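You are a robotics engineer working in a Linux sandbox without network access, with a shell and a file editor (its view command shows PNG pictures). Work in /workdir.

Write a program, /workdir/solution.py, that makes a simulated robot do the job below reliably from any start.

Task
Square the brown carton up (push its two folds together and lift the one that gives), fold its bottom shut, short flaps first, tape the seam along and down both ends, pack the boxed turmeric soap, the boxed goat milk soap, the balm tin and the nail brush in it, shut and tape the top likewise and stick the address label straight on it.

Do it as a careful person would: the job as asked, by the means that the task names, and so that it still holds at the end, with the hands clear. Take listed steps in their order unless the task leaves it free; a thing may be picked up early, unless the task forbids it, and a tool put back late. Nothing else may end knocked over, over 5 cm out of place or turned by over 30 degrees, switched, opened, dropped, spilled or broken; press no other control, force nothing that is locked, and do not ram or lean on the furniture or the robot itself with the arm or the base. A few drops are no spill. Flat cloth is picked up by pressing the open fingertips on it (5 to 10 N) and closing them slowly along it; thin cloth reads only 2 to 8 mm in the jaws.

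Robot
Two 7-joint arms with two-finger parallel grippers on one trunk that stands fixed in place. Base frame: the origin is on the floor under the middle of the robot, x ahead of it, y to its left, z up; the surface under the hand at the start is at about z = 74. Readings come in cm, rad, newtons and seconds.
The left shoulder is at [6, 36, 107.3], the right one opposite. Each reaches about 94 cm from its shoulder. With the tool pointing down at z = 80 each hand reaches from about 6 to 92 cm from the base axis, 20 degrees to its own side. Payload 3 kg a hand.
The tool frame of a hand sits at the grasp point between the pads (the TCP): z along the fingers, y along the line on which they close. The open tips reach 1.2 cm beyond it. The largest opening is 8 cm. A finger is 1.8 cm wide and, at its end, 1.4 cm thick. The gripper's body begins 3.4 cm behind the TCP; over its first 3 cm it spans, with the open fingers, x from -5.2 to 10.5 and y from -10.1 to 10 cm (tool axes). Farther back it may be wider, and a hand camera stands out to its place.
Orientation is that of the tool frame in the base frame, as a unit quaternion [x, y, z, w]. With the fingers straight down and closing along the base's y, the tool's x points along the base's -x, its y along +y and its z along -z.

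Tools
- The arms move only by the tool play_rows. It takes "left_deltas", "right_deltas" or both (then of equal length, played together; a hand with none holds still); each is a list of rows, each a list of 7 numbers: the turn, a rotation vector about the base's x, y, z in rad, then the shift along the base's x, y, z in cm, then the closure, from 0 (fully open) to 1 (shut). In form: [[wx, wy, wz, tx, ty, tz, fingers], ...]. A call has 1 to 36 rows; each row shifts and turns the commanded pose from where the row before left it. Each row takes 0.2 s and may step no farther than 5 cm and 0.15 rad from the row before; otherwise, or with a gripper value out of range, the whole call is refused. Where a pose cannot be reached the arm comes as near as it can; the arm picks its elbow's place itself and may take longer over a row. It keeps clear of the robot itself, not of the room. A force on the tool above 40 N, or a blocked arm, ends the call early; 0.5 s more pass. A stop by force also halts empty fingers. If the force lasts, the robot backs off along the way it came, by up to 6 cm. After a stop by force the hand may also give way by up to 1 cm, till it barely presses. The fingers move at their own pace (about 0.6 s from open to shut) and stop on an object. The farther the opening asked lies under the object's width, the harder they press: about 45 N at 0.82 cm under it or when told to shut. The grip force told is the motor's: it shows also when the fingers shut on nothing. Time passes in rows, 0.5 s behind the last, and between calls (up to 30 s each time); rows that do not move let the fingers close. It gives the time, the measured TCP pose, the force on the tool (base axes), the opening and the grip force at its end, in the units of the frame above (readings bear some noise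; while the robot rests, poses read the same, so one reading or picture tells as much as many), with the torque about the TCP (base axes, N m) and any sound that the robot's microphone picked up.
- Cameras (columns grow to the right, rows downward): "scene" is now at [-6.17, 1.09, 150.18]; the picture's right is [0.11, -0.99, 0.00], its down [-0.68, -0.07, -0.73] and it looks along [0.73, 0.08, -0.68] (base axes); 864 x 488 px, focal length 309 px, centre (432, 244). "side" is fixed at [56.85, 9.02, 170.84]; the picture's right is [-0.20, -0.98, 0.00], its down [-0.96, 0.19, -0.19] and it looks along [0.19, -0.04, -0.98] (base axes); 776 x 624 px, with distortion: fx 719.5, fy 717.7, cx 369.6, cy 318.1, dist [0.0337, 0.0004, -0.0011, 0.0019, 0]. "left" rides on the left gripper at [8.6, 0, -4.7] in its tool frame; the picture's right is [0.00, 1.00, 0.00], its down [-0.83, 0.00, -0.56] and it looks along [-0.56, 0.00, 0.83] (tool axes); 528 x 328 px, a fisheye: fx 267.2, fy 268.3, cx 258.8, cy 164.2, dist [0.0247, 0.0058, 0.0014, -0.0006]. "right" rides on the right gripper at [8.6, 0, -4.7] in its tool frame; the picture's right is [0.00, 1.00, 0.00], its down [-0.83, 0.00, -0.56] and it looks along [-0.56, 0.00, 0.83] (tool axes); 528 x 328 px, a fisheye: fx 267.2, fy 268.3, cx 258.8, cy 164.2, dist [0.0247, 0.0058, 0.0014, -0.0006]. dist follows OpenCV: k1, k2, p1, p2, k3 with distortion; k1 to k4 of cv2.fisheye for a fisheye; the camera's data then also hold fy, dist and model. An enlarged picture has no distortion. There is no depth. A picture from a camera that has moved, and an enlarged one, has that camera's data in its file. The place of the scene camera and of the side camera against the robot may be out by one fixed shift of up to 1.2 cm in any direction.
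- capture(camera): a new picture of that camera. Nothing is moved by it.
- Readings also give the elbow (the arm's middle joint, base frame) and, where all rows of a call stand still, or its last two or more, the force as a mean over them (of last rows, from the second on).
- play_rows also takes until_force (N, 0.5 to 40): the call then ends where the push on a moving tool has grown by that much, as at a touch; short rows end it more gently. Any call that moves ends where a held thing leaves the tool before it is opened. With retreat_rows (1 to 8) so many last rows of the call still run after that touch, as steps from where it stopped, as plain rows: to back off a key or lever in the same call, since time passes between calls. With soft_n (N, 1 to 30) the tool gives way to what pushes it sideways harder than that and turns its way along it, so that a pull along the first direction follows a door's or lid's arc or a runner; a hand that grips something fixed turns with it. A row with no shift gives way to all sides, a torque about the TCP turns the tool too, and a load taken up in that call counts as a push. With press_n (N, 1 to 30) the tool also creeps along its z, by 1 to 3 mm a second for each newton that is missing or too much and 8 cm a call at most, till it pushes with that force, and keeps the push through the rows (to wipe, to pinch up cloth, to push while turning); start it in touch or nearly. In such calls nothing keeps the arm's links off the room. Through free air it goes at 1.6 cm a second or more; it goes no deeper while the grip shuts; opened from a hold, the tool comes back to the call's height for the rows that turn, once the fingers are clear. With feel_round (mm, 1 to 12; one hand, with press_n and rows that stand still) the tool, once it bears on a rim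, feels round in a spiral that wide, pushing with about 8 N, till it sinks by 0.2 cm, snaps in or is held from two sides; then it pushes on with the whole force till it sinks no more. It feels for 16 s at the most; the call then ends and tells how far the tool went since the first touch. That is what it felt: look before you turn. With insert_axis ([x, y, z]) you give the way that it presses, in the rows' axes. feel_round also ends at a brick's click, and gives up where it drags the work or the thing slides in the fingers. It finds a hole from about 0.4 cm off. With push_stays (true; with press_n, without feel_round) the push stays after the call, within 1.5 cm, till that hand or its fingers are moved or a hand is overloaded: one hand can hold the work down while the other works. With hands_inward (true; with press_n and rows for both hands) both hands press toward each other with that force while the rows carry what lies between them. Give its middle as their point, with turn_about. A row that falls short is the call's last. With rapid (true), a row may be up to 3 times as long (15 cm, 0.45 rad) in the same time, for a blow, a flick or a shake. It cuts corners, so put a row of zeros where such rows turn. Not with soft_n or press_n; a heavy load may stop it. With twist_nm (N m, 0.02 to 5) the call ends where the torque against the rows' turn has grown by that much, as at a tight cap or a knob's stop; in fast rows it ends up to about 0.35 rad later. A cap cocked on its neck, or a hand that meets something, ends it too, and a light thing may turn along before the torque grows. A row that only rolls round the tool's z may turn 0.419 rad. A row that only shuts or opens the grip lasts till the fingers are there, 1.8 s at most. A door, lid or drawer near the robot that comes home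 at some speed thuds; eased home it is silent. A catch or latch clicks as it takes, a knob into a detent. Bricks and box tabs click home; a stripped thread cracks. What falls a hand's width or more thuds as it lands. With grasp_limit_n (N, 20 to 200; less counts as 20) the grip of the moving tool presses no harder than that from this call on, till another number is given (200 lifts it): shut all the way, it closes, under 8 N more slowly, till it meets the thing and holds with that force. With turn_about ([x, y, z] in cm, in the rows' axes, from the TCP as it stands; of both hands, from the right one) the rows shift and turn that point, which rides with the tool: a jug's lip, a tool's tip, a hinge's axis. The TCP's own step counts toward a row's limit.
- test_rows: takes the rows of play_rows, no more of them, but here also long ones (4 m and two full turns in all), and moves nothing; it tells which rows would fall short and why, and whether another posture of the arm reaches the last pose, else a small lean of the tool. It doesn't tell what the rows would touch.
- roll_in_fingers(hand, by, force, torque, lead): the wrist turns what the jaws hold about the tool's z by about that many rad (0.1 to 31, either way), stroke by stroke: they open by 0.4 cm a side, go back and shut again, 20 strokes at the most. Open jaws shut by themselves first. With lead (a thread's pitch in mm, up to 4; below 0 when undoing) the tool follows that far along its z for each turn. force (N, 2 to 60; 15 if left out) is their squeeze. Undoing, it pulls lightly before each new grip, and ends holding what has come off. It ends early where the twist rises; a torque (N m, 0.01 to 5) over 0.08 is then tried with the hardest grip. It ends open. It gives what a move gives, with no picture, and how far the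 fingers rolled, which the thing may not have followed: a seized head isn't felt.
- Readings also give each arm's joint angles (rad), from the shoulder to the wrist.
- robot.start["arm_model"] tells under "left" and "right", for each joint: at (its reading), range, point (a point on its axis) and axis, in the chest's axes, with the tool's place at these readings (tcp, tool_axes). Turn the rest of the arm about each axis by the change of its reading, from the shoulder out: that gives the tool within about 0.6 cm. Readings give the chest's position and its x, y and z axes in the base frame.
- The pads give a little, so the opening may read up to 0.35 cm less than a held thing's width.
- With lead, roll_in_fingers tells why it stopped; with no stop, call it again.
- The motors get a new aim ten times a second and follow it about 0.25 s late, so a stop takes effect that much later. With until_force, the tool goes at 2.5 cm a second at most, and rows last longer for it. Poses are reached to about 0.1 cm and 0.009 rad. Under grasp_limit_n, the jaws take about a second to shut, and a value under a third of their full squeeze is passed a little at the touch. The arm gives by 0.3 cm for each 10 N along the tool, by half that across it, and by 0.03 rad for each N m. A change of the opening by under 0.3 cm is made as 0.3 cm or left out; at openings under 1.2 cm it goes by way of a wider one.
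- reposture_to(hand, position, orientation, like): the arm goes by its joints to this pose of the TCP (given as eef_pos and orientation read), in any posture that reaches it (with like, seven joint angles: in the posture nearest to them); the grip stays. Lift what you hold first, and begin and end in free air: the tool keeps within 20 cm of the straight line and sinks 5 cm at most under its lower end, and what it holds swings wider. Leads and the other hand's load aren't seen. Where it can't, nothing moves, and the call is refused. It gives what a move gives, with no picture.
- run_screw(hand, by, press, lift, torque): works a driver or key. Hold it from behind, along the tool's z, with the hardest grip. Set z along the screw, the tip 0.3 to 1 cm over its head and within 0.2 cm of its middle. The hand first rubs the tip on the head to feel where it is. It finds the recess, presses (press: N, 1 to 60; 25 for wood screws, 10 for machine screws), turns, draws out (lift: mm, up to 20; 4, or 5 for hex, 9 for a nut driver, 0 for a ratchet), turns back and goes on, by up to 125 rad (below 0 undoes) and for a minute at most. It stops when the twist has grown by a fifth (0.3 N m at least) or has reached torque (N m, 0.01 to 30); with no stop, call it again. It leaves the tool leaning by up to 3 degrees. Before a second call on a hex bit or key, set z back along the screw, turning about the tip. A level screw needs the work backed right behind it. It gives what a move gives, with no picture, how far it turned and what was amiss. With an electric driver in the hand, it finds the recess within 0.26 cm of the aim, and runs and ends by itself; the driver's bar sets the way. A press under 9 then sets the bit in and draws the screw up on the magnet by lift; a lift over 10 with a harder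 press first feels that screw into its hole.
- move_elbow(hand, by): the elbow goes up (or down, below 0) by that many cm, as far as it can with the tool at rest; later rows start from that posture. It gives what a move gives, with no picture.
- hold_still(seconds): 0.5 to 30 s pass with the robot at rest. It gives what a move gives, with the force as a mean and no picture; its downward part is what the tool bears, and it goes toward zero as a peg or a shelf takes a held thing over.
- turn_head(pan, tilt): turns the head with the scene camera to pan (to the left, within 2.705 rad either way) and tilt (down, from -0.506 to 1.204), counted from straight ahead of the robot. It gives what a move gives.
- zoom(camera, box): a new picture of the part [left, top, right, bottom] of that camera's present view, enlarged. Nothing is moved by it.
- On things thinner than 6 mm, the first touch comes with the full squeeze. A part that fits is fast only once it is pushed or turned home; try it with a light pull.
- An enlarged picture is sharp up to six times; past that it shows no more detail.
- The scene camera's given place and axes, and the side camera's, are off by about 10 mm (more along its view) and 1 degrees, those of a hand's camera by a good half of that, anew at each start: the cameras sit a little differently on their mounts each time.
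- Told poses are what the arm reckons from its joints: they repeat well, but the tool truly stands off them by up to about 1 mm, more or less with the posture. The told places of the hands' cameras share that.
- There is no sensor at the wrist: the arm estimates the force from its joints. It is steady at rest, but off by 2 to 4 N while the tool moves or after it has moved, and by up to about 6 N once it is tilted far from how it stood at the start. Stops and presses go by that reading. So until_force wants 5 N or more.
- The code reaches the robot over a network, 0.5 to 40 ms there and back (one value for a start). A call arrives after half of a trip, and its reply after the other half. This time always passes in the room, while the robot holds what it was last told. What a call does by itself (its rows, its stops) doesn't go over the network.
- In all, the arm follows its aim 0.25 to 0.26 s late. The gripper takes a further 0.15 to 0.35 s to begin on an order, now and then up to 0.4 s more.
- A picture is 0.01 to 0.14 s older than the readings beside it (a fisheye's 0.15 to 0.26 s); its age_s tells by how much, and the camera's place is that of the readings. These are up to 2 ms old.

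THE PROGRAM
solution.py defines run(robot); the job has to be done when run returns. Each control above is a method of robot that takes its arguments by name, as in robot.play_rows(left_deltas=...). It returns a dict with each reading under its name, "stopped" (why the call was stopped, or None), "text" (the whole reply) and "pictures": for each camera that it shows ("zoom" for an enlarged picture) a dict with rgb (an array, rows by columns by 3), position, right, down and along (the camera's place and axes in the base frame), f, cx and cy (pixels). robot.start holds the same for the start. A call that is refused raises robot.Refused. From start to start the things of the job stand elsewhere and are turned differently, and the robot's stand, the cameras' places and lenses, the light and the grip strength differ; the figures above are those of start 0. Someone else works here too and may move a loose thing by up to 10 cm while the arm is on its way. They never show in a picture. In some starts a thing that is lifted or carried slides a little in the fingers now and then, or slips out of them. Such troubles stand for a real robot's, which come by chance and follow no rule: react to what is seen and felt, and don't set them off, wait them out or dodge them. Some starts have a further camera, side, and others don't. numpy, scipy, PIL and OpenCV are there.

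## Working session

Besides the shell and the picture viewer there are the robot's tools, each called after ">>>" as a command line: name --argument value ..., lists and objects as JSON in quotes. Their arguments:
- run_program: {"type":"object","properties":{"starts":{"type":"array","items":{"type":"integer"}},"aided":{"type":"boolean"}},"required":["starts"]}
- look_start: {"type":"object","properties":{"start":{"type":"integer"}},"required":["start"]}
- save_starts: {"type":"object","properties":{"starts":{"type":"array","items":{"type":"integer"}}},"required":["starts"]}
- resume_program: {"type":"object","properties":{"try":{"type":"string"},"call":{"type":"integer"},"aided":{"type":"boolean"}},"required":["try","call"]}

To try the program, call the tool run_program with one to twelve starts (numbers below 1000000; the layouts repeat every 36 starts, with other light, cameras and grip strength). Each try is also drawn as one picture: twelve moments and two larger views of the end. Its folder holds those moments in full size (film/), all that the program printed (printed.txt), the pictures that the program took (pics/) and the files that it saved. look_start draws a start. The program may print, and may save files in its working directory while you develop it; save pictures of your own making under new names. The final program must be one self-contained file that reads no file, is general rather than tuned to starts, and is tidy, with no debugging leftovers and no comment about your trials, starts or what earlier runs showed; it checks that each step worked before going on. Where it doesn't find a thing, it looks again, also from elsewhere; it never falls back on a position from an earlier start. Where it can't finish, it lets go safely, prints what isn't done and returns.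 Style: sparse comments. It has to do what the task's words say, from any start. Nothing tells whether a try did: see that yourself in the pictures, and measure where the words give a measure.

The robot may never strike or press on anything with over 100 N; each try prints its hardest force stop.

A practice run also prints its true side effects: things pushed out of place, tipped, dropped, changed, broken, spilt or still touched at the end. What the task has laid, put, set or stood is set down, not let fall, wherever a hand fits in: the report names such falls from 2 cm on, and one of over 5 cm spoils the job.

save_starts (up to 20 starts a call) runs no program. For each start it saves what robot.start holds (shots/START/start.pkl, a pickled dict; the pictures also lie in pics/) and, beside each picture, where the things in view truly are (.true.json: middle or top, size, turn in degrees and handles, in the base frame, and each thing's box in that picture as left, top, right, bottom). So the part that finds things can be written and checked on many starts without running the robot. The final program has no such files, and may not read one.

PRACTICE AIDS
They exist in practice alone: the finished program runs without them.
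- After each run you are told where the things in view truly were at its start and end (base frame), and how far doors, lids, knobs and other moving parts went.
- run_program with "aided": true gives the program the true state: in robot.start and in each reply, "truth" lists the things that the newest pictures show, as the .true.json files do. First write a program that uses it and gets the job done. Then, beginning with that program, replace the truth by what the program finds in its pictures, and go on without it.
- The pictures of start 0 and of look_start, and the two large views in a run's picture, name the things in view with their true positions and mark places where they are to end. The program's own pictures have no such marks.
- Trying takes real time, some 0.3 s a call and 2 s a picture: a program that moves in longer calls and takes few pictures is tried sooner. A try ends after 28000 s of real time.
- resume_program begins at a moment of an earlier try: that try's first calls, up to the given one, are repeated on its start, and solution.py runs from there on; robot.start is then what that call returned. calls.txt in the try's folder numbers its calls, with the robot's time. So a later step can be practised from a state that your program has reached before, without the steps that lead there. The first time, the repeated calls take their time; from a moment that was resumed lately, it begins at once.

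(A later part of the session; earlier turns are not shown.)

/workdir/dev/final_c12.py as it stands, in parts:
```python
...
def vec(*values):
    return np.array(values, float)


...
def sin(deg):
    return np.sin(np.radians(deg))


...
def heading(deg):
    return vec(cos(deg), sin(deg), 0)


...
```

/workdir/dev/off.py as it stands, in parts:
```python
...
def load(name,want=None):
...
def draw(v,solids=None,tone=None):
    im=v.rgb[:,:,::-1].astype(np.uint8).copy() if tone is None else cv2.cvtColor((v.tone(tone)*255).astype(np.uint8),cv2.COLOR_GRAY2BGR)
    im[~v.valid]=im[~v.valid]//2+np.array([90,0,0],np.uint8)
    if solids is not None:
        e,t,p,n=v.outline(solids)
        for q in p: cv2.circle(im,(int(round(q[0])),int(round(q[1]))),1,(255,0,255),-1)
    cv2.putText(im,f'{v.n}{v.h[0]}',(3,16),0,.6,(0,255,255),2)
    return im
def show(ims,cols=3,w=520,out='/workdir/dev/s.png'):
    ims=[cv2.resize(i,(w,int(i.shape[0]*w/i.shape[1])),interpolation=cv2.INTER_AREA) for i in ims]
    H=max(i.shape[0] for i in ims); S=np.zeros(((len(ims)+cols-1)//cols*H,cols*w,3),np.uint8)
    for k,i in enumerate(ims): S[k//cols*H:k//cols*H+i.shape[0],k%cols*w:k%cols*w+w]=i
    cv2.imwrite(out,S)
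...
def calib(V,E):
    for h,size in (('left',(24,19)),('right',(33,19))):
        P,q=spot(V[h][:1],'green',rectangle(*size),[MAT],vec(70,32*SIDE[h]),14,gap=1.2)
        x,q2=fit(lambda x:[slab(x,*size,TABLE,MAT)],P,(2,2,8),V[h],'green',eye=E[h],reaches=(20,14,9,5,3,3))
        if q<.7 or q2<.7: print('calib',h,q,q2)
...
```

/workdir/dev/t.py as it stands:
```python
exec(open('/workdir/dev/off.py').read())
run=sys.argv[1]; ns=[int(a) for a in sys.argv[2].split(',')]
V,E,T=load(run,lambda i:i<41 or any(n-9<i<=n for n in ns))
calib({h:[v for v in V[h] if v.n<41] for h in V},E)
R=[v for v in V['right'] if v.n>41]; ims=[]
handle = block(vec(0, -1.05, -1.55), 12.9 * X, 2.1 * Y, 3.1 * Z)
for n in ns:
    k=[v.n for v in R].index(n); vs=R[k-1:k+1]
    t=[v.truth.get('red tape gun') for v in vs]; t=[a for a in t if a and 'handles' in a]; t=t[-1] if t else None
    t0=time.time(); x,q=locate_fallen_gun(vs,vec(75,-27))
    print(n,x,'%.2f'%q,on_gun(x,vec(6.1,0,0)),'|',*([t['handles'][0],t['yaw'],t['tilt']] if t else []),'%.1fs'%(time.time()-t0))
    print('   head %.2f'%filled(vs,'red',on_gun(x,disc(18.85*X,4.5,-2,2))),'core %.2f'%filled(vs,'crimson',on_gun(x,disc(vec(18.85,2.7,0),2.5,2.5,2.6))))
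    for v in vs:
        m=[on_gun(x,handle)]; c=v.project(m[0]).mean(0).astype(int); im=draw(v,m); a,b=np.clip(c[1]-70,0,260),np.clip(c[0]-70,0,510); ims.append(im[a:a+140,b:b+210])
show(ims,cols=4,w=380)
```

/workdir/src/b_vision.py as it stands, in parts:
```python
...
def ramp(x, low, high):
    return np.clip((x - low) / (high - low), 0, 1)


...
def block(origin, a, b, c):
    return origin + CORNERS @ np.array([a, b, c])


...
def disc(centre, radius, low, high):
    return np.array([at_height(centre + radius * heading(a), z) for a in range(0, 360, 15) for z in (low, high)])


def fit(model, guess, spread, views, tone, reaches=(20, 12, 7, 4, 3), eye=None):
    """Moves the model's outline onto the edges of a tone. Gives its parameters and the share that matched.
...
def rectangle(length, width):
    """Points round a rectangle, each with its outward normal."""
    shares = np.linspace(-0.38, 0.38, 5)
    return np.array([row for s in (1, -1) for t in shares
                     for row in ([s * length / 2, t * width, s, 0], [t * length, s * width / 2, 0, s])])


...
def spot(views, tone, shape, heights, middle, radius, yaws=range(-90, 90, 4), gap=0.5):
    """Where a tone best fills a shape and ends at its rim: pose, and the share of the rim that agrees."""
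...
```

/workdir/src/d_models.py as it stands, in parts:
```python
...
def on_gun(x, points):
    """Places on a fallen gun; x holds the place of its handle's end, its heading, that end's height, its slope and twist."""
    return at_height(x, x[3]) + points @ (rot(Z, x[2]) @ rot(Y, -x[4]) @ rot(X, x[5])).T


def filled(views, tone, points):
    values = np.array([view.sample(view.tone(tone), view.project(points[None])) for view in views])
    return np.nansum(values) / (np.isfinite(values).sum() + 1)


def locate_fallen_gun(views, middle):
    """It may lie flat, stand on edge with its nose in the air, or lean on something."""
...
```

```bash
cd /workdir && cat src/d_models.py | sed -n 1,182p; sed -n 1,24p src/b_vision.py
```

```text
# ---------------------------------------------------------------- the things

LONG, SHORT, TALL, FLAP, CARD = 22.0, 15.0, 9.6, 7.6, 0.35
BOTTOM_UP, UPRIGHT = TABLE + TALL / 2 + FLAP, TABLE + TALL / 2 + 0.2
MATS = {'left': (24, 19), 'right': (33, 19)}
LABEL, FEEDER, HANDLE = (11.4, 7.6), 81.5, 2.2
FINE = (8, 5, 3, 3)


def carton_solids(middle, a, b, c, angle, *ends):
    """Walls round the axis c, the long ones along a. Each end gives its flaps' inward angles (+a, -a, +b, -b)."""
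    d = b * sin(angle) - a * cos(angle)
    n = a * sin(angle) + b * cos(angle)
    walls = [(s * LONG / 2 * a, SHORT * d, s * n, TALL / 2 - CARD) for s in (1, -1)]
    walls += [(s * SHORT / 2 * d, LONG * a, s * b, TALL / 2) for s in (1, -1)]
    solids = []
    for i, (centre, along, out, hinge) in enumerate(walls):
        solids.append(block(middle + centre - along / 2 - hinge * c, along, CARD * out, 2 * hinge * c))
        for s, flaps in zip((1, -1), ends):
            reach, face = s * c * cos(flaps[i]) - out * sin(flaps[i]), out * cos(flaps[i]) + s * c * sin(flaps[i])
            root = middle + centre - 0.49 * along + s * hinge * c + CARD / 2 * (out - face)
            solids.append(block(root, 0.98 * along, FLAP * reach, CARD * face))
    return solids


def lying_solids(x):
    """From the middle of the lowest wall, the heading of the sleeve's axis and the opening angle."""
    c, a = heading(x[2]), heading(x[2] + 90)
    middle = at_height(x, TABLE + CARD) + SHORT / 2 * (Z * sin(x[3]) - a * cos(x[3]))
    return carton_solids(middle, a, Z, c, x[3], [0] * 4, [0] * 4)


def standing_solids(x, height):
    """From the middle, the heading of the long walls, the corner angle and the upper flaps' angles."""
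    lower = [0 if height == BOTTOM_UP else 90] * 4
    return carton_solids(at_height(x, height), heading(x[2]), heading(x[2] + 90), Z, x[3], x[4:8], lower)


def gun_solids(x):
    """The red parts, from the grip point on the handle."""
    p, a, b = at_height(x, 0), heading(x[2]), heading(x[2] + 90)
    return [slab([*(p - 5.3 * a)[:2], x[2]], 12.9, 2.16, 76.2, 78.8), disc(p + 7.1 * a + 2.7 * b, 3.8, 80, 80.06)]


def in_hand(corners, slip, p, R):
    """A solid between the fingers, slid along the tool's x and z and turned about its y."""
    return [p + (corners @ rot(Y, slip[2]).T + vec(slip[0], 0, slip[1])) @ R.T]


def sideways(R, lean=40):
    """The right hand leant over, so that the gun's heavy head turns it less in the fingers."""
    return R @ rot(X, -lean)


def allowing_for(slip, p, R):
    """The pose that puts a thing which has slid in the fingers where this pose would have put it."""
    R = R @ rot(Y, -slip[2])
    return p - R @ vec(slip[0], 0, slip[1]), R


Good = collections.namedtuple('Good', 'tone length width height depth shape solids')
GOODS = {
    'turmeric soap': Good('yellow', 8, 5.6, 2.6, 0.6, rectangle(8, 5.6), lambda x: [slab(x, 8, 5.6, x[3], x[3] + 2.6)]),
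    'goat milk soap': Good('white', 8, 5.6, 2.6, 0.6, rectangle(8, 5.6), lambda x: [slab(x, 8, 5.6, x[3], x[3] + 2.6)]),
    'balm tin': Good('white', 5.3, 5.3, 2.6, 0.2, circle(2.3), lambda x: [disc(at_height(x, 0), 2.33, x[3] + 2.6, x[3] + 2.62)]),
    'nail brush': Good('cream', 9, 3.6, 2.9, 0.6, rectangle(9, 3.4),
                       lambda x: [slab(x, 9.1, 3.5, x[3], x[3] + 1.3), slab(x, 8.4, 3.1, x[3] + 1.3, x[3] + 2.9)]),
}


def best_fit(model, guesses, spread, views, tone, reaches=(20, 12, 7, 4, 3)):
    """The first guess that leads to a good fit, or else the best of them."""
    best = None, -1
    for guess in guesses:
        best = max(best, fit(model, guess, spread, views, tone, reaches), key=lambda result: result[1])
        if best[1] > 0.8:
            break
    return best


def locate_lying(views, middle, angles):
    """The carton on its side, opened by about one of these angles."""
    def guesses():
        for angle in angles:
            yield [*middle, angle]
        for angle in angles:
            over = SHORT * cos(angle)
            pose, _ = spot(views, 'brown', rectangle(24.4, LONG + over), [TABLE + 0.6 + 0.7 * SHORT * sin(angle)],
                           middle, 20, range(-60, 61, 4), 1.2)
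            yield [*(pose[:2] + over / 2 * heading(pose[2] + 90)[:2]), pose[2], angle]
    return best_fit(lying_solids, guesses(), (2, 2, 6, 12), views, 'brown')


def locate_standing(views, guesses, height):
    def best(guesses):
        return max((fit(lambda x: standing_solids(x, height), guess, (2, 2, 6, 2, 20, 20, 20, 20), views, 'brown')
                    for guess in guesses), key=lambda result: result[1])

    x, share = best(guesses)
    if share > 0.8:
        return x, share
    pose, _ = spot(views, 'brown', rectangle(LONG + 1, SHORT + 1), [TABLE + 0.5, height + 4], x, 14, gap=1.2)
    others = [x + change * vec(0, 0, 0, 0, 1, 1, 1, 1) for change in (-20, 20)]
    others += [np.r_[place, guess[3:]] for place in (x[:3], pose) for guess in guesses]
    return max((x, share), best(others), key=lambda result: result[1])


def locate_gun(views, middle, radius):
    core, _ = spot(views, 'red', circle(3.8), [80], middle, radius, [0])
    guesses = [[*(core - 7.1 * heading(a) - 2.7 * heading(a + 90))[:2], a] for a in range(-90, 91, 5)]
    bars = np.array([at_height(x, 78.8) + np.linspace(-10.7, 0.3, 12)[:, None] * heading(x[2]) for x in guesses])
    filled = np.nansum([view.sample(view.tone('red'), view.project(bars)) for view in views], (0, 2))
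    return fit(gun_solids, guesses[np.argmax(filled)], (1, 1, 6), views, 'red', (12, 7, 4, 3))


def on_gun(x, points):
    """Places on a fallen gun; x holds the place of its handle's end, its heading, that end's height, its slope and twist."""
    return at_height(x, x[3]) + points @ (rot(Z, x[2]) @ rot(Y, -x[4]) @ rot(X, x[5])).T


def filled(views, tone, points):
    values = np.array([view.sample(view.tone(tone), view.project(points[None])) for view in views])
    return np.nansum(values) / (np.isfinite(values).sum() + 1)


def locate_fallen_gun(views, middle):
    """It may lie flat, stand on edge with its nose in the air, or lean on something."""
    handle, head = block(vec(0, -1.05, -1.55), 12.9 * X, 2.1 * Y, 3.1 * Z), disc(18.85 * X, 4.5, -2, 2)
    results = []
    for view, (height, slope, twist) in itertools.product(views, ((77, 0, 0), (77.3, 19, 90), (82, 0, 90))):
        bar, _ = spot([view], 'crimson', rectangle(11, 2.8), [height + 0.5], middle, 32, range(0, 180, 6), 1)
        for yaw in bar[2], bar[2] + 180:
            guess = [*(bar - 6 * heading(yaw))[:2], yaw, height - 6 * sin(slope), slope, twist]
            x, share = fit(lambda x: [on_gun(x, handle)], guess, (3, 3, 15, 3, 12, 8), views, 'crimson', (30, 20, 12, 7, 4, 3))
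            results.append((x, share * ramp(filled(views, 'red', on_gun(x, head)), 0.04, 0.12)))
    return max(results, key=lambda result: result[1])


def locate_held_gun(views, p, R):
    handle = block(vec(-1.15, -1.08, -1.3), 12.9 * X, 2.16 * Y, 2.6 * Z)
    return best_fit(lambda x: in_hand(handle, x, p, R), ([0, 0, 0], [-1, 0, 0], [0, 0, 15]), (1, 1, 10), views, 'red')


def locate_good(name, views, middle, radius):
    """Place and heading of one of the goods, and the height that it stands on."""
    good = GOODS[name]
    heights = [MAT + good.height] + [MAT + 0.5] * (good.tone == 'cream')
    pose, share = spot(views, good.tone, good.shape, heights, middle, radius, range(0, 180, 6))
    x, matched = fit(good.solids, [*pose, MAT], (0.6, 0.6, 6, 0.3), views, good.tone, FINE)
    return x, min(share, matched + 0.3)


def locate_label(views, middle, radius, height=FEEDER):
    pose, share = spot(views, 'white', rectangle(*LABEL), [height], middle, radius, range(-72, 73, 4))
    x, matched = fit(lambda x: [slab(x, *LABEL, x[3] - 0.02, x[3])], [*pose, height], (1, 1, 5, 0.1), views, 'white', FINE)
    return x, min(share, matched + 0.3)


def locate_held_label(views, p, R):
    """Its slip in the fingers, and by how much it droops."""
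    sheet = block(vec(-LABEL[1] / 2, 0, -0.8), LABEL[1] * X, 0.02 * Y, LABEL[0] * Z)
    guesses = [[0, 0, twist, droop] for twist in (0, 10, -10) for droop in (0, 12, -12)]
    return best_fit(lambda x: in_hand(sheet @ rot(X, x[3]).T, x, p, R), guesses, (0.3, 0.7, 8, 10), views, 'white')


def tape_contrast(views, box, along, down):
    """By how much these places on the carton's middle line are redder, and shinier, than the card on both sides."""
    points = np.array([[[box.top(a, across, -d) for across in band] for band in ((-1, 0, 1), (3.6, 4.4, 5.2), (-3.6, -4.4, -5.2))]
                       for a, d in np.broadcast(along, down)])
    contrast = np.zeros((2, len(points)))
    for view in views:
        r, b, light = view.channels
        for i, image in enumerate((r - b, light)):
            bands = view.sample(image, view.project(points.reshape(-1, 3, 3))).mean(1).reshape(-1, 3)
            contrast[i] = np.fmax(contrast[i], bands[:, 0] - np.fmax(bands[:, 1], bands[:, 2]))
    return contrast


def taped(*places):
    return np.mean(tape_contrast(*places).max(0) > 0.12) > 0.85
# ---------------------------------------------------------------- vision

FOCAL, WIDE, HIGH = 267.0, 720, 400
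MIDDLE = np.array([WIDE / 2, HIGH / 2])
CORNERS = np.array(list(itertools.product((0, 1), repeat=3)), float)


def ramp(x, low, high):
    return np.clip((x - low) / (high - low), 0, 1)


TONES = {
    'brown': lambda r, b, light: ramp(r - b, 0.15, 0.5) * ramp(r, -0.1, 0.1),
    'cream': lambda r, b, light: ramp(r - b, 0.0, 0.35) * ramp(r, -0.15, 0.0) * ramp(b + 2 * r, -0.4, -0.2),
    'crimson': lambda r, b, light: ramp(r + b, 0.15, 0.55) * ramp(r, 0.3, 0.5),
    'green': lambda r, b, light: ramp(-r, 0.1, 0.4),
    'red': lambda r, b, light: ramp(r, 0.3, 0.65),
    'yellow': lambda r, b, light: ramp(-b - r, 0.2, 0.6) * ramp(r, -0.1, 0.0),
    'white': lambda r, b, light: light - 2 * np.maximum(np.abs(r) - 0.12, 0) - 2 * np.maximum(np.abs(b) - 0.15, 0),
}


class Eye:
    """A hand camera: its lens, its colour cast and the error of its mount."""
```

```bash
cd /workdir && cat src/c_robot.py; sed -n 1,70p src/e_job.py; sed -n 1,18p src/a_base.py; sed -n 60,95p src/a_base.py; sed -n 425,451p src/f_job.py
```

```text
# ---------------------------------------------------------------- motion

def attitude(h, R):
    """A hand's lean from the vertical and the heading of its camera, unwrapped to the wrist's range (rad)."""
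    axis = np.cross(-Z, R[:, 2])
    lean = axis / np.sinc(np.arccos(np.clip(-R[2, 2], -1, 1)) / np.pi)
    x = Rotation.from_rotvec(-lean).apply(R[:, 0])
    middle = 130 - 60 * SIDE[h] * R[1, 2]
    return np.r_[lean, np.radians(wrap(SIDE[h] * np.degrees(np.arctan2(x[1], x[0])) - middle) + middle)]


def axes(h, attitude):
    return Rotation.from_rotvec(attitude[:3]).as_matrix() @ tilted(heading(SIDE[h] * np.degrees(attitude[3])))


class Arms:
    """Drives both hands through waypoints (position, axes, closure) and keeps the commanded poses."""

    def __init__(self, robot):
        self.robot, self.reply = robot, robot.start
        self.pose, self.eyes, self.heard = {}, {}, collections.Counter()
        for h in HANDS:
            self.pose[h] = (*self.measured(h), 1 - min(self.opening(h), 8) / 8)

    def measured(self, h):
        return np.array(self.reply[h + '_eef_pos']), Rotation.from_quat(self.reply[h + '_orientation']).as_matrix()

    def opening(self, h):
        return self.reply[h + '_width']

    def force(self, h):
        return np.array(self.reply[h + '_force'])

    def torque(self, h):
        return np.array(self.reply[h + '_ft_torque'])

    def resync(self):
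        self.pose = {h: (*self.measured(h), self.pose[h][2]) for h in HANDS}

    def go(self, left=None, right=None, speed=3.0, turn=0.148, **options):
        """Speed and turn are per row. A waypoint may leave parts out. False if a touch ended the move."""
        paths = {h: [path] if isinstance(path, tuple) else path
                 for h, path in zip(HANDS, (left, right)) if path is not None}
        now = {h: self.pose[h] for h in paths}
        steps = []
        for i in range(max(map(len, paths.values()))):
            goal, begin, change = {}, {}, {}
            for h, path in paths.items():
                given = path[min(i, len(path) - 1)] + (None, None)
                goal[h] = tuple(old if new is None else new for old, new in zip(now[h], given))
                begin[h] = attitude(h, now[h][1])
                change[h] = attitude(h, goal[h][1]) - begin[h]
            need = max(max(np.linalg.norm(goal[h][0] - now[h][0]) / speed,
                           (np.linalg.norm(change[h][:3]) + abs(change[h][3])) / turn) for h in paths)
            count = max(1, int(np.ceil(need - 1e-6)))
            for share in np.arange(1, count + 1) / count:
                steps.append({h: (now[h][0] + share * (goal[h][0] - now[h][0]),
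                                  axes(h, begin[h] + share * change[h]), goal[h][2]) for h in paths})
            now = goal
        swinging = 'left' in paths and speed >= 2
        while steps:
            count = int(np.clip((47 - self.reply['left_elbow'][1]) / 2, 3, 36)) if swinging else 36
            if not self.play(steps[:count], options):
                return False
            if swinging and self.reply['left_elbow'][1] > 41:
                self.raise_elbow()
            steps = steps[count:]
        return True

    def play(self, steps, options):
        rows = {h + '_deltas': [] for h in steps[0]}
        for step in steps:
            for h, (p, R, closure) in step.items():
                spin = Rotation.from_matrix(R @ self.pose[h][1].T).as_rotvec()
                rows[h + '_deltas'].append([float(x) for x in (*spin, *(p - self.pose[h][0]), closure)])
                self.pose[h] = p, R, closure
        self.reply = self.robot.play_rows(**rows, **options)
        for line in self.reply['text'].splitlines():
            if line.startswith('heard:'):
                self.heard.update(sound.strip() for sound in line[6:].split(','))
        stop = self.reply['stopped'] or ''
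        if not stop and 'out of reach' not in self.reply['text']:
            return True
        self.resync()
        if not stop or 'the other arm' in stop:
            raise OutOfReach('a place is out of reach')
        if 'left the tool' in stop:
            raise Slipped('a thing slipped out of the fingers')
        if 'passed its limit' in stop or 'blocked' in stop:
            raise Failed('a hand met something in its way')
        return False

    def go_towards(self, *paths, **options):
        with contextlib.suppress(OutOfReach):
            self.go(*paths, **options)

    def rise(self, z, *hands):
        low = {h: (at_height(self.pose[h][0], z),) for h in hands or HANDS if self.pose[h][0][2] < z - 0.5}
        if low:
            self.go_towards(**low)

    def reposture(self, h, p, R, like):
        self.reply = self.robot.reposture_to(hand=h, position=p.tolist(), like=like,
                                             orientation=Rotation.from_matrix(R).as_quat().tolist())
        self.resync()

    def raise_elbow(self):
        """Keeps the left elbow off the wall beside the table."""
        self.reply = self.robot.move_elbow(hand='left', by=15)

    def grip(self, h, closure, **options):
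        return self.go(**{h: (None, None, closure)}, **options)

    def release(self, h, closure):
        self.go(**{h: [(None, None, closure)] * 5})

    def holds(self, h, width):
        return abs(self.opening(h) - width) < 0.45

    def wait(self, seconds):
        self.reply = self.robot.hold_still(seconds=seconds)

    def look(self, *hands):
        """Pictures from these hands. Both hands are free then, so their commanded poses are rid of drift."""
        self.wait(0.5)
        self.resync()
        views = []
        for h in hands:
            shot = self.robot.capture(camera=h)['pictures'][h]
            if h not in self.eyes:
                self.eyes[h] = Eye(shot)
            views.append(View(self.eyes[h], shot, self.opening(h)))
        return views




# ---------------------------------------------------------------- the job

SEEN = 0.6
ASIDE = 3.75
YAW, ROLLING_YAW = -18, -8
PARKED = {h: (vec(54, 36 * SIDE[h], 104), tilted(-X), 0) for h in HANDS}
PACKING = (('turmeric soap', -2.5, 74.7, 25), ('goat milk soap', -2.5, 77.3, 22), ('balm tin', 4.5, 74.9, 15), ('nail brush', -2.2, 79.8, 15))
SHOULDER = vec(6, -36, 107.3)
LEVEL_POSTURE = [0.78, 0.6, 0.06, 2.48, -2.31, 1.66, 0.4]


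class Job:
    def __init__(self, robot):
        self.arms = Arms(robot)
        self.mats, self.goods, self.taken, self.lost, self.packed = {}, {}, {}, {}, set()
        self.strip_laid = False
        self.edge = self.place = self.lying = self.box = self.feeder = self.label = self.slip = self.views = None

    def attempt(self, step):
        """Does a step; after a mishap it lets go, looks at the carton again and takes the step up anew."""
        for tries in range(5):
            try:
                if tries and self.box:
                    self.find_box()
                elif tries and self.lying is not None and self.lying[3] > 12:
                    self.view_end(self.lying[3], 90, 55, 25)
                if self.box and not self.label:
                    self.centre_box()
                return step()
            except (Failed, self.arms.robot.Refused) as error:
                trouble = error
                self.let_go()
        raise Failed(trouble)

    def let_go(self):
        """Frees both hands, raises them and puts back what they have taken."""
        arms = self.arms
        arms.resync()
        top = self.box.top()[2] if self.box else TABLE + 10
        for h in sorted(HANDS, key=lambda h: h not in self.taken):
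            with contextlib.suppress(Failed):
                p, R, closure = arms.pose[h]
                if h not in self.taken:
                    arms.release(h, closure if self.label == 'held' else min(closure, 0.6))
                    arms.go_towards(**{h: (p - 5 * R[:, 2],)}, speed=1)
                arms.rise(top + (24 if h in self.taken else 17), h)
        for h in list(self.taken):
            with contextlib.suppress(Failed):
                self.put_back(h)

    # ---- looking

    def search(self, what, stations, locate):
        """Looks from one station after the other till the thing is made out."""
        for station in stations:
            self.arms.go_towards(**station)
            self.views = self.arms.look(*station)
            found, share = locate(self.views)
            if share > SEEN:
                return found
        raise Failed(f'the {what} cannot be seen')

    def search_with(self, h, what, middle, yaw, locate):
        stations = [{h: viewing(middle + shift * X, heading(SIDE[h] * (yaw + turn)), tilt, distance)}
                    for shift, turn, tilt, distance in ((0, 0, 22, 27), (-3, -35, 10, 36), (3, 20, 15, 38))]
        return self.search(what, stations, lambda views: locate(views, middle, 20))

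    def find_lying(self, *angles):
"""Erects a carton, tapes its bottom, packs it, tapes its top and labels it (cm, degrees, newtons)."""
import collections
import contextlib
import itertools

import cv2
import numpy as np
from scipy.spatial.transform import Rotation

X, Y, Z = np.eye(3)
HANDS = ('left', 'right')
SIDE = {'left': 1, 'right': -1}
TABLE, MAT = 74.0, 74.5
TIP = 1.2
CAMERA = np.array([8.6, 0, -4.7])
CAMERA_AXIS = np.array([-0.562, 0, 0.827])


    return (deg + period / 2) % period - period / 2


def frame(z, x):
    """Tool axes with the fingers along z and the camera towards x."""
    z = unit(z)
    x = unit(x - z * (z @ x))
    return np.column_stack([x, np.cross(z, x), z])


def tilted(d, tilt=0):
    """Fingers down, camera towards d, the camera's side raised by tilt."""
    return frame(d * sin(tilt) - Z * cos(tilt), d * cos(tilt) + Z * sin(tilt))


def viewing(target, d, tilt, distance):
    """Tool pose whose camera has the target in the middle of its picture."""
    R = tilted(d, tilt)
    return target - R @ (CAMERA + distance * CAMERA_AXIS), R, 0


def clasping(middle, yaw, half, pitch=0, slope=9):
    """Both hands' fingertips on either side of a point, turned by pitch about the line between them."""
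    down = heading(yaw) * sin(pitch) - Z * cos(pitch)
    poses = {}
    for h in HANDS:
        out = SIDE[h] * heading(yaw + 90)
        R = frame(down * sin(slope) - out * cos(slope), -out * sin(slope) - down * cos(slope))
        poses[h] = middle + half * out - R @ vec(0.9, 0, TIP), R, 0.55
    return poses


def both(poses):
    return {h: [pose[h] for pose in poses] for h in HANDS}


            raise Failed('the label is not seen lying straight on the top')


def run(robot):
    job = Job(robot)
    steps = [('survey the table', job.survey),
             ('open the folds', job.open_folds),
             ('square the carton up', job.square),
             ('stand it on end', job.stand_up),
             ("fold the bottom's short flaps", job.fold_short_flaps),
             ("fold the bottom's long flaps", job.fold_long_flaps),
             ('tape the bottom', job.tape),
             ('turn the carton over', job.turn_over),
             ('spread the top flaps', job.spread_flaps),
             ('pack the goods', job.pack),
             ("fold the top's short flaps", job.fold_short_flaps),
             ("fold the top's long flaps", job.fold_long_flaps),
             ('tape the top', job.tape),
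             ('stick the label on', job.stick_label),
             ('check the label', job.check_label)]
    for i, (_, step) in enumerate(steps):
        try:
            job.attempt(step)
        except Failed as trouble:
            print(f'Stopped: {trouble}. Not done: {"; ".join(name for name, _ in steps[i:])}.')
            return
    print('The carton is packed, taped and labelled.')
```

```bash
cd /workdir && cat dev/off.py | head -70; python3 dev/t.py 101_start151 168,181,188,196,209,229
```

```text
import sys,glob,time; sys.path.insert(0,'/workdir/dev')
import cam
for f in sorted(glob.glob('/workdir/src/[a-d]_*.py')): exec(compile(open(f).read(),f,'exec'))
np.set_printoptions(precision=2, suppress=True, linewidth=170)
def load(name,want=None):
    L=cam.logs(name); eyes={}; V={'left':[],'right':[]}; T={t['name']:t for t in L[0].get('truth',[])}
    last=L[0]
    for i,(nm,kw,r) in enumerate(L[1:],1):
        if isinstance(r,dict) and 'left_width' in r: last=r
        if nm=='capture' and kw['camera'] in V:
            h=kw['camera']; s=r['pictures'][h]
            if h not in eyes: eyes[h]=Eye(s)
            if want and not want(i): continue
            v=View(eyes[h],s,last[h+'_width']); v.n=i; v.h=h; v.reply=last; v.truth={t['name']:t for t in r.get('truth',[])}
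            V[h].append(v)
            for k,t in v.truth.items(): T.setdefault(k,t)
    return V,eyes,T
def draw(v,solids=None,tone=None):
    im=v.rgb[:,:,::-1].astype(np.uint8).copy() if tone is None else cv2.cvtColor((v.tone(tone)*255).astype(np.uint8),cv2.COLOR_GRAY2BGR)
    im[~v.valid]=im[~v.valid]//2+np.array([90,0,0],np.uint8)
    if solids is not None:
        e,t,p,n=v.outline(solids)
        for q in p: cv2.circle(im,(int(round(q[0])),int(round(q[1]))),1,(255,0,255),-1)
    cv2.putText(im,f'{v.n}{v.h[0]}',(3,16),0,.6,(0,255,255),2)
    return im
def show(ims,cols=3,w=520,out='/workdir/dev/s.png'):
    ims=[cv2.resize(i,(w,int(i.shape[0]*w/i.shape[1])),interpolation=cv2.INTER_AREA) for i in ims]
    H=max(i.shape[0] for i in ims); S=np.zeros(((len(ims)+cols-1)//cols*H,cols*w,3),np.uint8)
    for k,i in enumerate(ims): S[k//cols*H:k//cols*H+i.shape[0],k%cols*w:k%cols*w+w]=i
    cv2.imwrite(out,S)
SURVEY=sorted(x.split('/')[-1] for x in glob.glob('/workdir/runs/061_*'))
def calib(V,E):
    for h,size in (('left',(24,19)),('right',(33,19))):
        P,q=spot(V[h][:1],'green',rectangle(*size),[MAT],vec(70,32*SIDE[h]),14,gap=1.2)
        x,q2=fit(lambda x:[slab(x,*size,TABLE,MAT)],P,(2,2,8),V[h],'green',eye=E[h],reaches=(20,14,9,5,3,3))
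        if q<.7 or q2<.7: print('calib',h,q,q2)
def ortho(v,o,yaw,rx,ry,k=25):
    a=np.arange(rx[0]*k,rx[1]*k)/k; b=np.arange(ry[1]*k,ry[0]*k,-1)/k
    P=o+a[None,:,None]*heading(yaw)+b[:,None,None]*heading(yaw+90)
    uv=v.project(P).astype(np.float32); im=cv2.remap(v.rgb[:,:,::-1].astype(np.uint8),uv[...,0],uv[...,1],cv2.INTER_CUBIC)
    st=2 if k>=12 else 5
    for i in range(int(np.ceil(rx[0]/st))*st,int(rx[1])+1,st):
        x=int((i-rx[0])*k); cv2.line(im,(x,0),(x,8),(255,255,0),1); cv2.putText(im,str(i),(x-6,20),0,.38,(0,255,255),1)
    for i in range(int(np.ceil(ry[0]/st))*st,int(ry[1])+1,st):
        y=int((ry[1]-i)*k); cv2.line(im,(0,y),(8,y),(255,255,0),1); cv2.putText(im,str(i),(10,y+4),0,.38,(0,255,255),1)
    return im
168 [104.38 -33.04 158.98  75.26  20.62  90.8 ] 0.84 [ 99.05 -30.99  77.41] | [99.4, -31.2, 77.2] 161.0 90 0.5s
   head 0.38 core 0.00
181 [ 86.1  -37.58  -2.46  80.83  -5.78  90.2 ] 0.03 [ 92.16 -37.84  80.22] | [96.7, -37.1, 76.3] 176.0 174 0.5s
   head 0.05 core 0.00
188 [ 89.73 -36.85  -2.95  75.8    0.58   1.31] 0.00 [ 95.82 -37.17  75.86] | [96.7, -37.1, 76.3] 176.0 174 0.5s
   head 0.03 core 0.00
196 [ 89.2  -37.42  -0.84  77.74  -5.98   5.3 ] 0.17 [ 95.27 -37.51  77.1 ] | [96.7, -37.1, 76.3] 176.0 174 0.5s
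   head 0.06 core 0.00
209 [ 86.21 -37.5   -3.96  80.55  -4.68  89.62] 0.04 [ 92.28 -37.92  80.05] | [96.7, -37.3, 76.3] 175.0 174 0.5s
   head 0.05 core 0.00
229 [104.04 -36.67 176.65  74.12  23.42  89.94] 0.03 [ 98.45 -36.35  76.55] | [96.7, -36.7, 76.3] 178.0 174 0.5s
   head 0.05 core 0.02
```

View /workdir/dev/s.png

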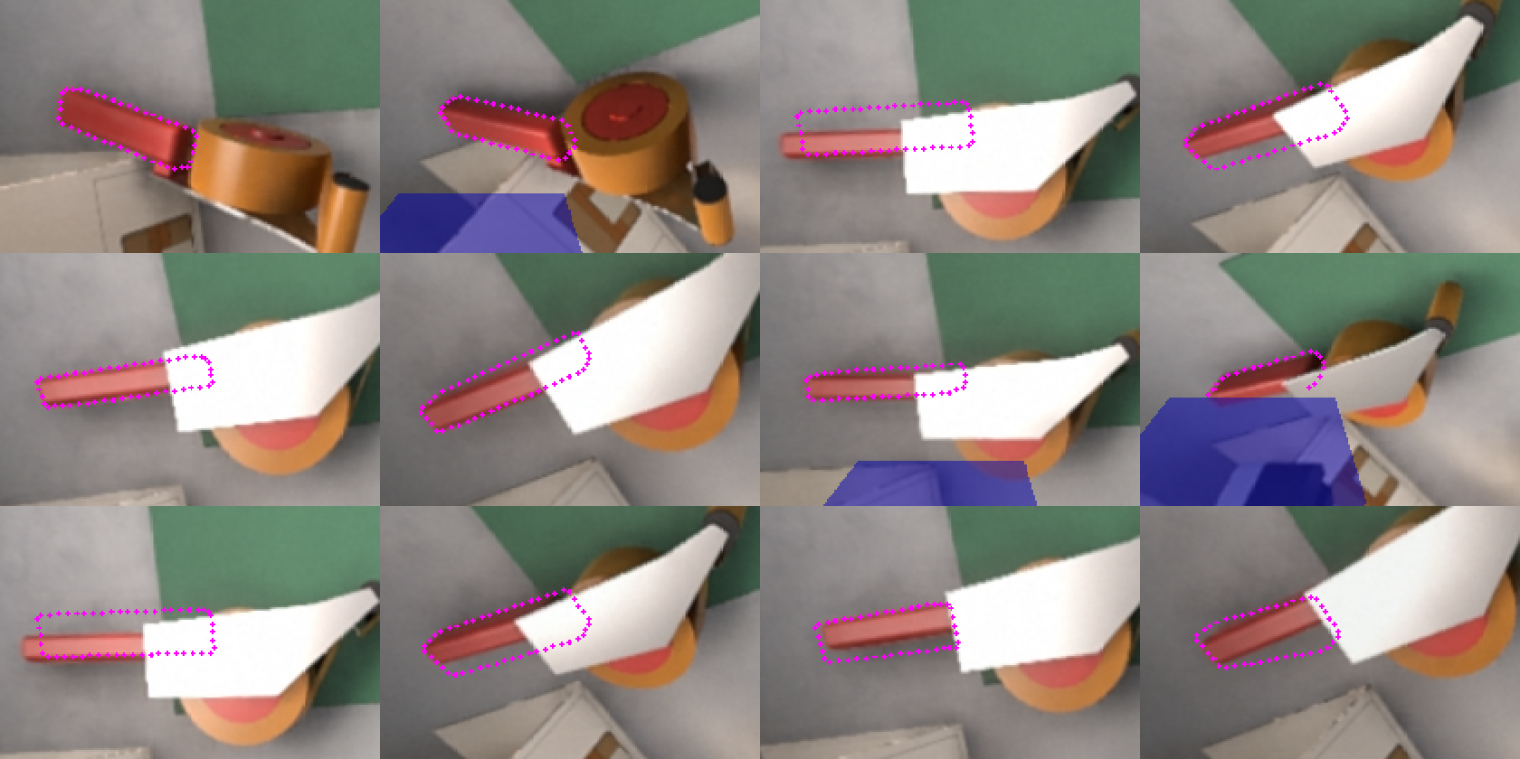

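```bash
cd /workdir && python3 - <<'E'
import re
s=open('src/d_models.py').read()
a=s.index('def locate_fallen_gun'); b=s.index('def locate_held_gun')
s=s[:a]+'''def locate_fallen_gun(views, middle):
    """It may lie flat, stand on edge with its nose in the air, or lie upside down with part of its handle hidden."""
    results = []
    for view, (length, height, slope, twist) in itertools.product(views, GUN_RESTS):
        handle = block(vec(0, -1.05, -1.55), length * X, 2.1 * Y, 3.1 * Z)
        bar, _ = spot([view], 'crimson', rectangle(length - 1.5, 2.8), [height + 0.5], middle, 32, range(0, 180, 6), 1)
        for yaw in bar[2], bar[2] + 180:
            guess = [*(bar - 0.47 * length * heading(yaw))[:2], yaw, height - 6 * sin(slope), slope, twist]
            x, share = fit(lambda x: [on_gun(x, handle)], guess, (3, 3, 15, 3, 12, 8), views, 'crimson', (30, 20, 12, 7, 4, 3))
            results.append((x, share * ramp(filled(views, 'orange', on_gun(x, disc(ROLL, 5.3, -2, 2))), 0.05, 0.25)))
    return max(results, key=lambda result: result[1])


'''+s[b:]
s=s.replace("FINE = (8, 5, 3, 3)\n","ROLL = vec(18.85, 2.7, 0)\nGUN_RESTS = ((12.9, 77, 0, 0), (12.9, 77.3, 19, 90), (12.9, 82, 0, 90), (8.6, 76.3, 0, 180))\nFINE = (8, 5, 3, 3)\n")
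open('src/d_models.py','w').write(s)
s=open('src/b_vision.py').read()
s=s.replace("    'red': lambda","    'orange': lambda r, b, light: ramp(r - b, 0.45, 0.8),\n    'red': lambda")
open('src/b_vision.py','w').write(s)
E
cat > dev/t4.py <<'E'
exec(open('/workdir/dev/off.py').read())
run=sys.argv[1]; ns=[int(a) for a in sys.argv[2].split(',')]
V,E,T=load(run,lambda i:i<41 or any(n-9<i<=n for n in ns))
calib({h:[v for v in V[h] if v.n<41] for h in V},E)
R=[v for v in V['right'] if v.n>41]; ims=[]
for n in ns:
    k=[v.n for v in R].index(n)
    for v in R[k-1:k+1]: ims+= [draw(v),draw(v,tone=sys.argv[3])]
show(ims,cols=4,w=400)
E
python3 dev/t4.py 101_start151 168,181,188 orange
```

```text
(no output)
```

View /workdir/dev/s.png

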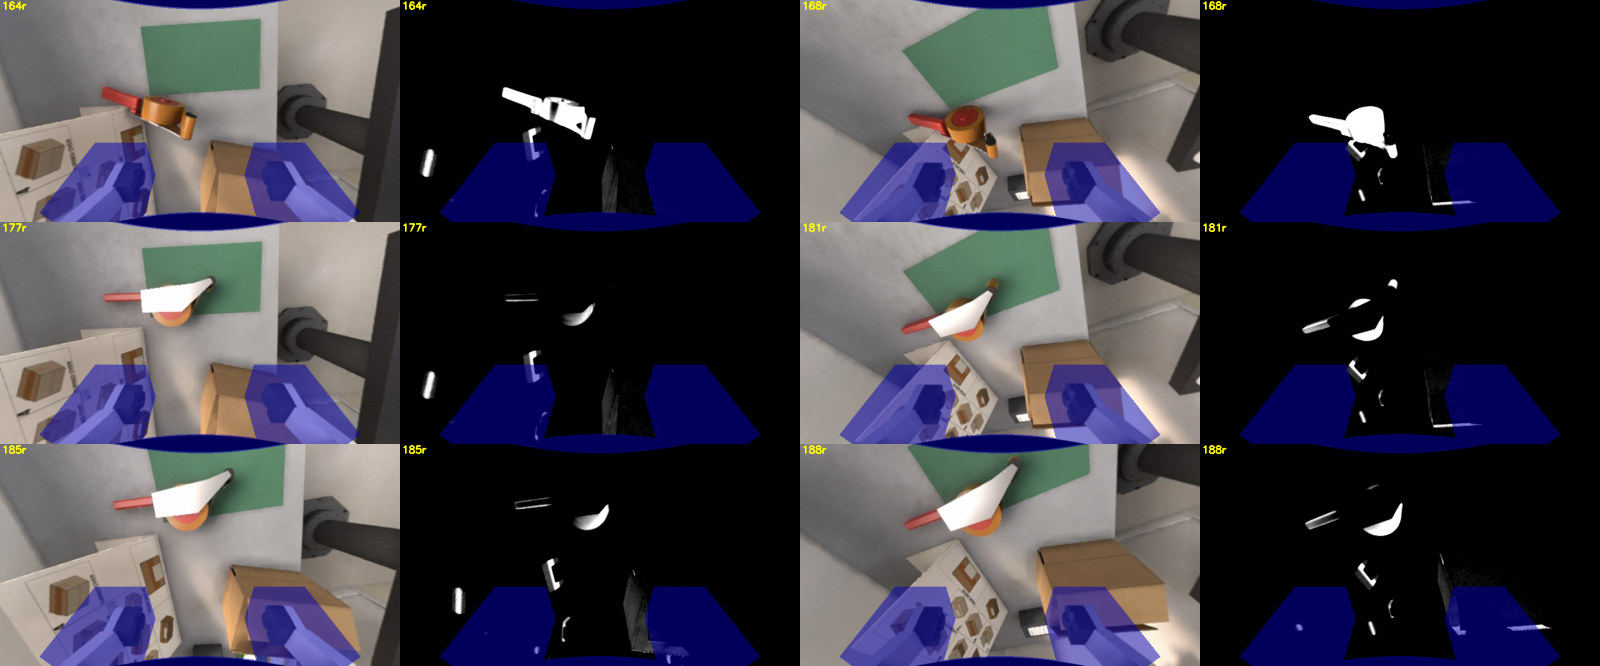

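```bash
cd /workdir && sed -i "s/print('   head.*/print('   head %.2f'%filled(vs,'orange',on_gun(x,disc(ROLL,5.3,-2,2))),'core %.2f'%filled(vs,'crimson',on_gun(x,disc(vec(18.85,2.7,0),2.5,2.5,2.6))))/" dev/t.py && python3 dev/t.py 099_start151 169,188,213,329; python3 dev/t.py 100_start151 168,175;  python3 dev/t.py 101_start151 168,181,188,196,209,229
```

```text
169 [ 85.19 -22.96 164.01  75.02  21.28  92.09] 0.90 [ 79.72 -21.39  77.24] | [79.8, -21.5, 77.2] 166.0 90 0.7s
   head 0.60 core 0.00
188 [ 50.01 -37.76 335.57  77.28  -0.03   1.92] 0.87 [ 55.56 -40.28  77.28] | [55.3, -40.2, 77.4] -24.0 0 0.7s
   head 0.81 core 0.99
213 [ 52.83 -39.7   -0.34  77.4   -0.83   1.91] 0.95 [ 58.93 -39.73  77.32] | [58.5, -39.7, 77.4] 0.0 0 0.7s
   head 0.84 core 0.99
329 [102.83 -41.13 130.24  75.17  20.13  93.74] 0.85 [ 99.13 -36.75  77.27] | [99.1, -37.1, 77.2] 133.0 90 0.7s
   head 0.64 core 0.00
168 [107.31 -32.89 161.15  82.3    0.03  87.43] 0.85 [101.54 -30.92  82.3 ] | [102.2, -31.0, 81.8] 162.0 90 0.7s
   head 0.71 core 0.00
175 [107.97 -32.76 162.6   81.57   2.85  89.15] 0.83 [102.15 -30.94  81.87] | [102.2, -31.0, 81.8] 162.0 90 0.7s
   head 0.59 core 0.00
168 [104.37 -33.02 159.18  75.27  20.78  90.7 ] 0.83 [ 99.04 -30.99  77.44] | [99.4, -31.2, 77.2] 161.0 90 0.7s
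   head 0.69 core 0.00
181 [102.26 -37.54 176.81  76.19   2.04 180.2 ] 0.44 [ 96.17 -37.2   76.41] | [96.7, -37.1, 76.3] 176.0 174 0.7s
   head 0.17 core 0.07
188 [102.5  -37.51 176.88  76.12  -2.07 178.03] 0.73 [ 96.41 -37.18  75.9 ] | [96.7, -37.1, 76.3] 176.0 174 0.7s
   head 0.28 core 0.10
196 [102.28 -37.58 175.11  76.2    1.89 174.86] 0.54 [ 96.2  -37.06  76.4 ] | [96.7, -37.1, 76.3] 176.0 174 0.7s
   head 0.22 core 0.00
209 [102.26 -37.74 176.52  76.12   2.32 177.5 ] 0.59 [ 96.18 -37.37  76.36] | [96.7, -37.3, 76.3] 175.0 174 0.7s
   head 0.19 core 0.08
229 [102.43 -36.94 178.65  76.13  -0.85 178.57] 0.73 [ 96.33 -36.8   76.04] | [96.7, -36.7, 76.3] 178.0 174 0.7s
   head 0.27 core 0.10
```

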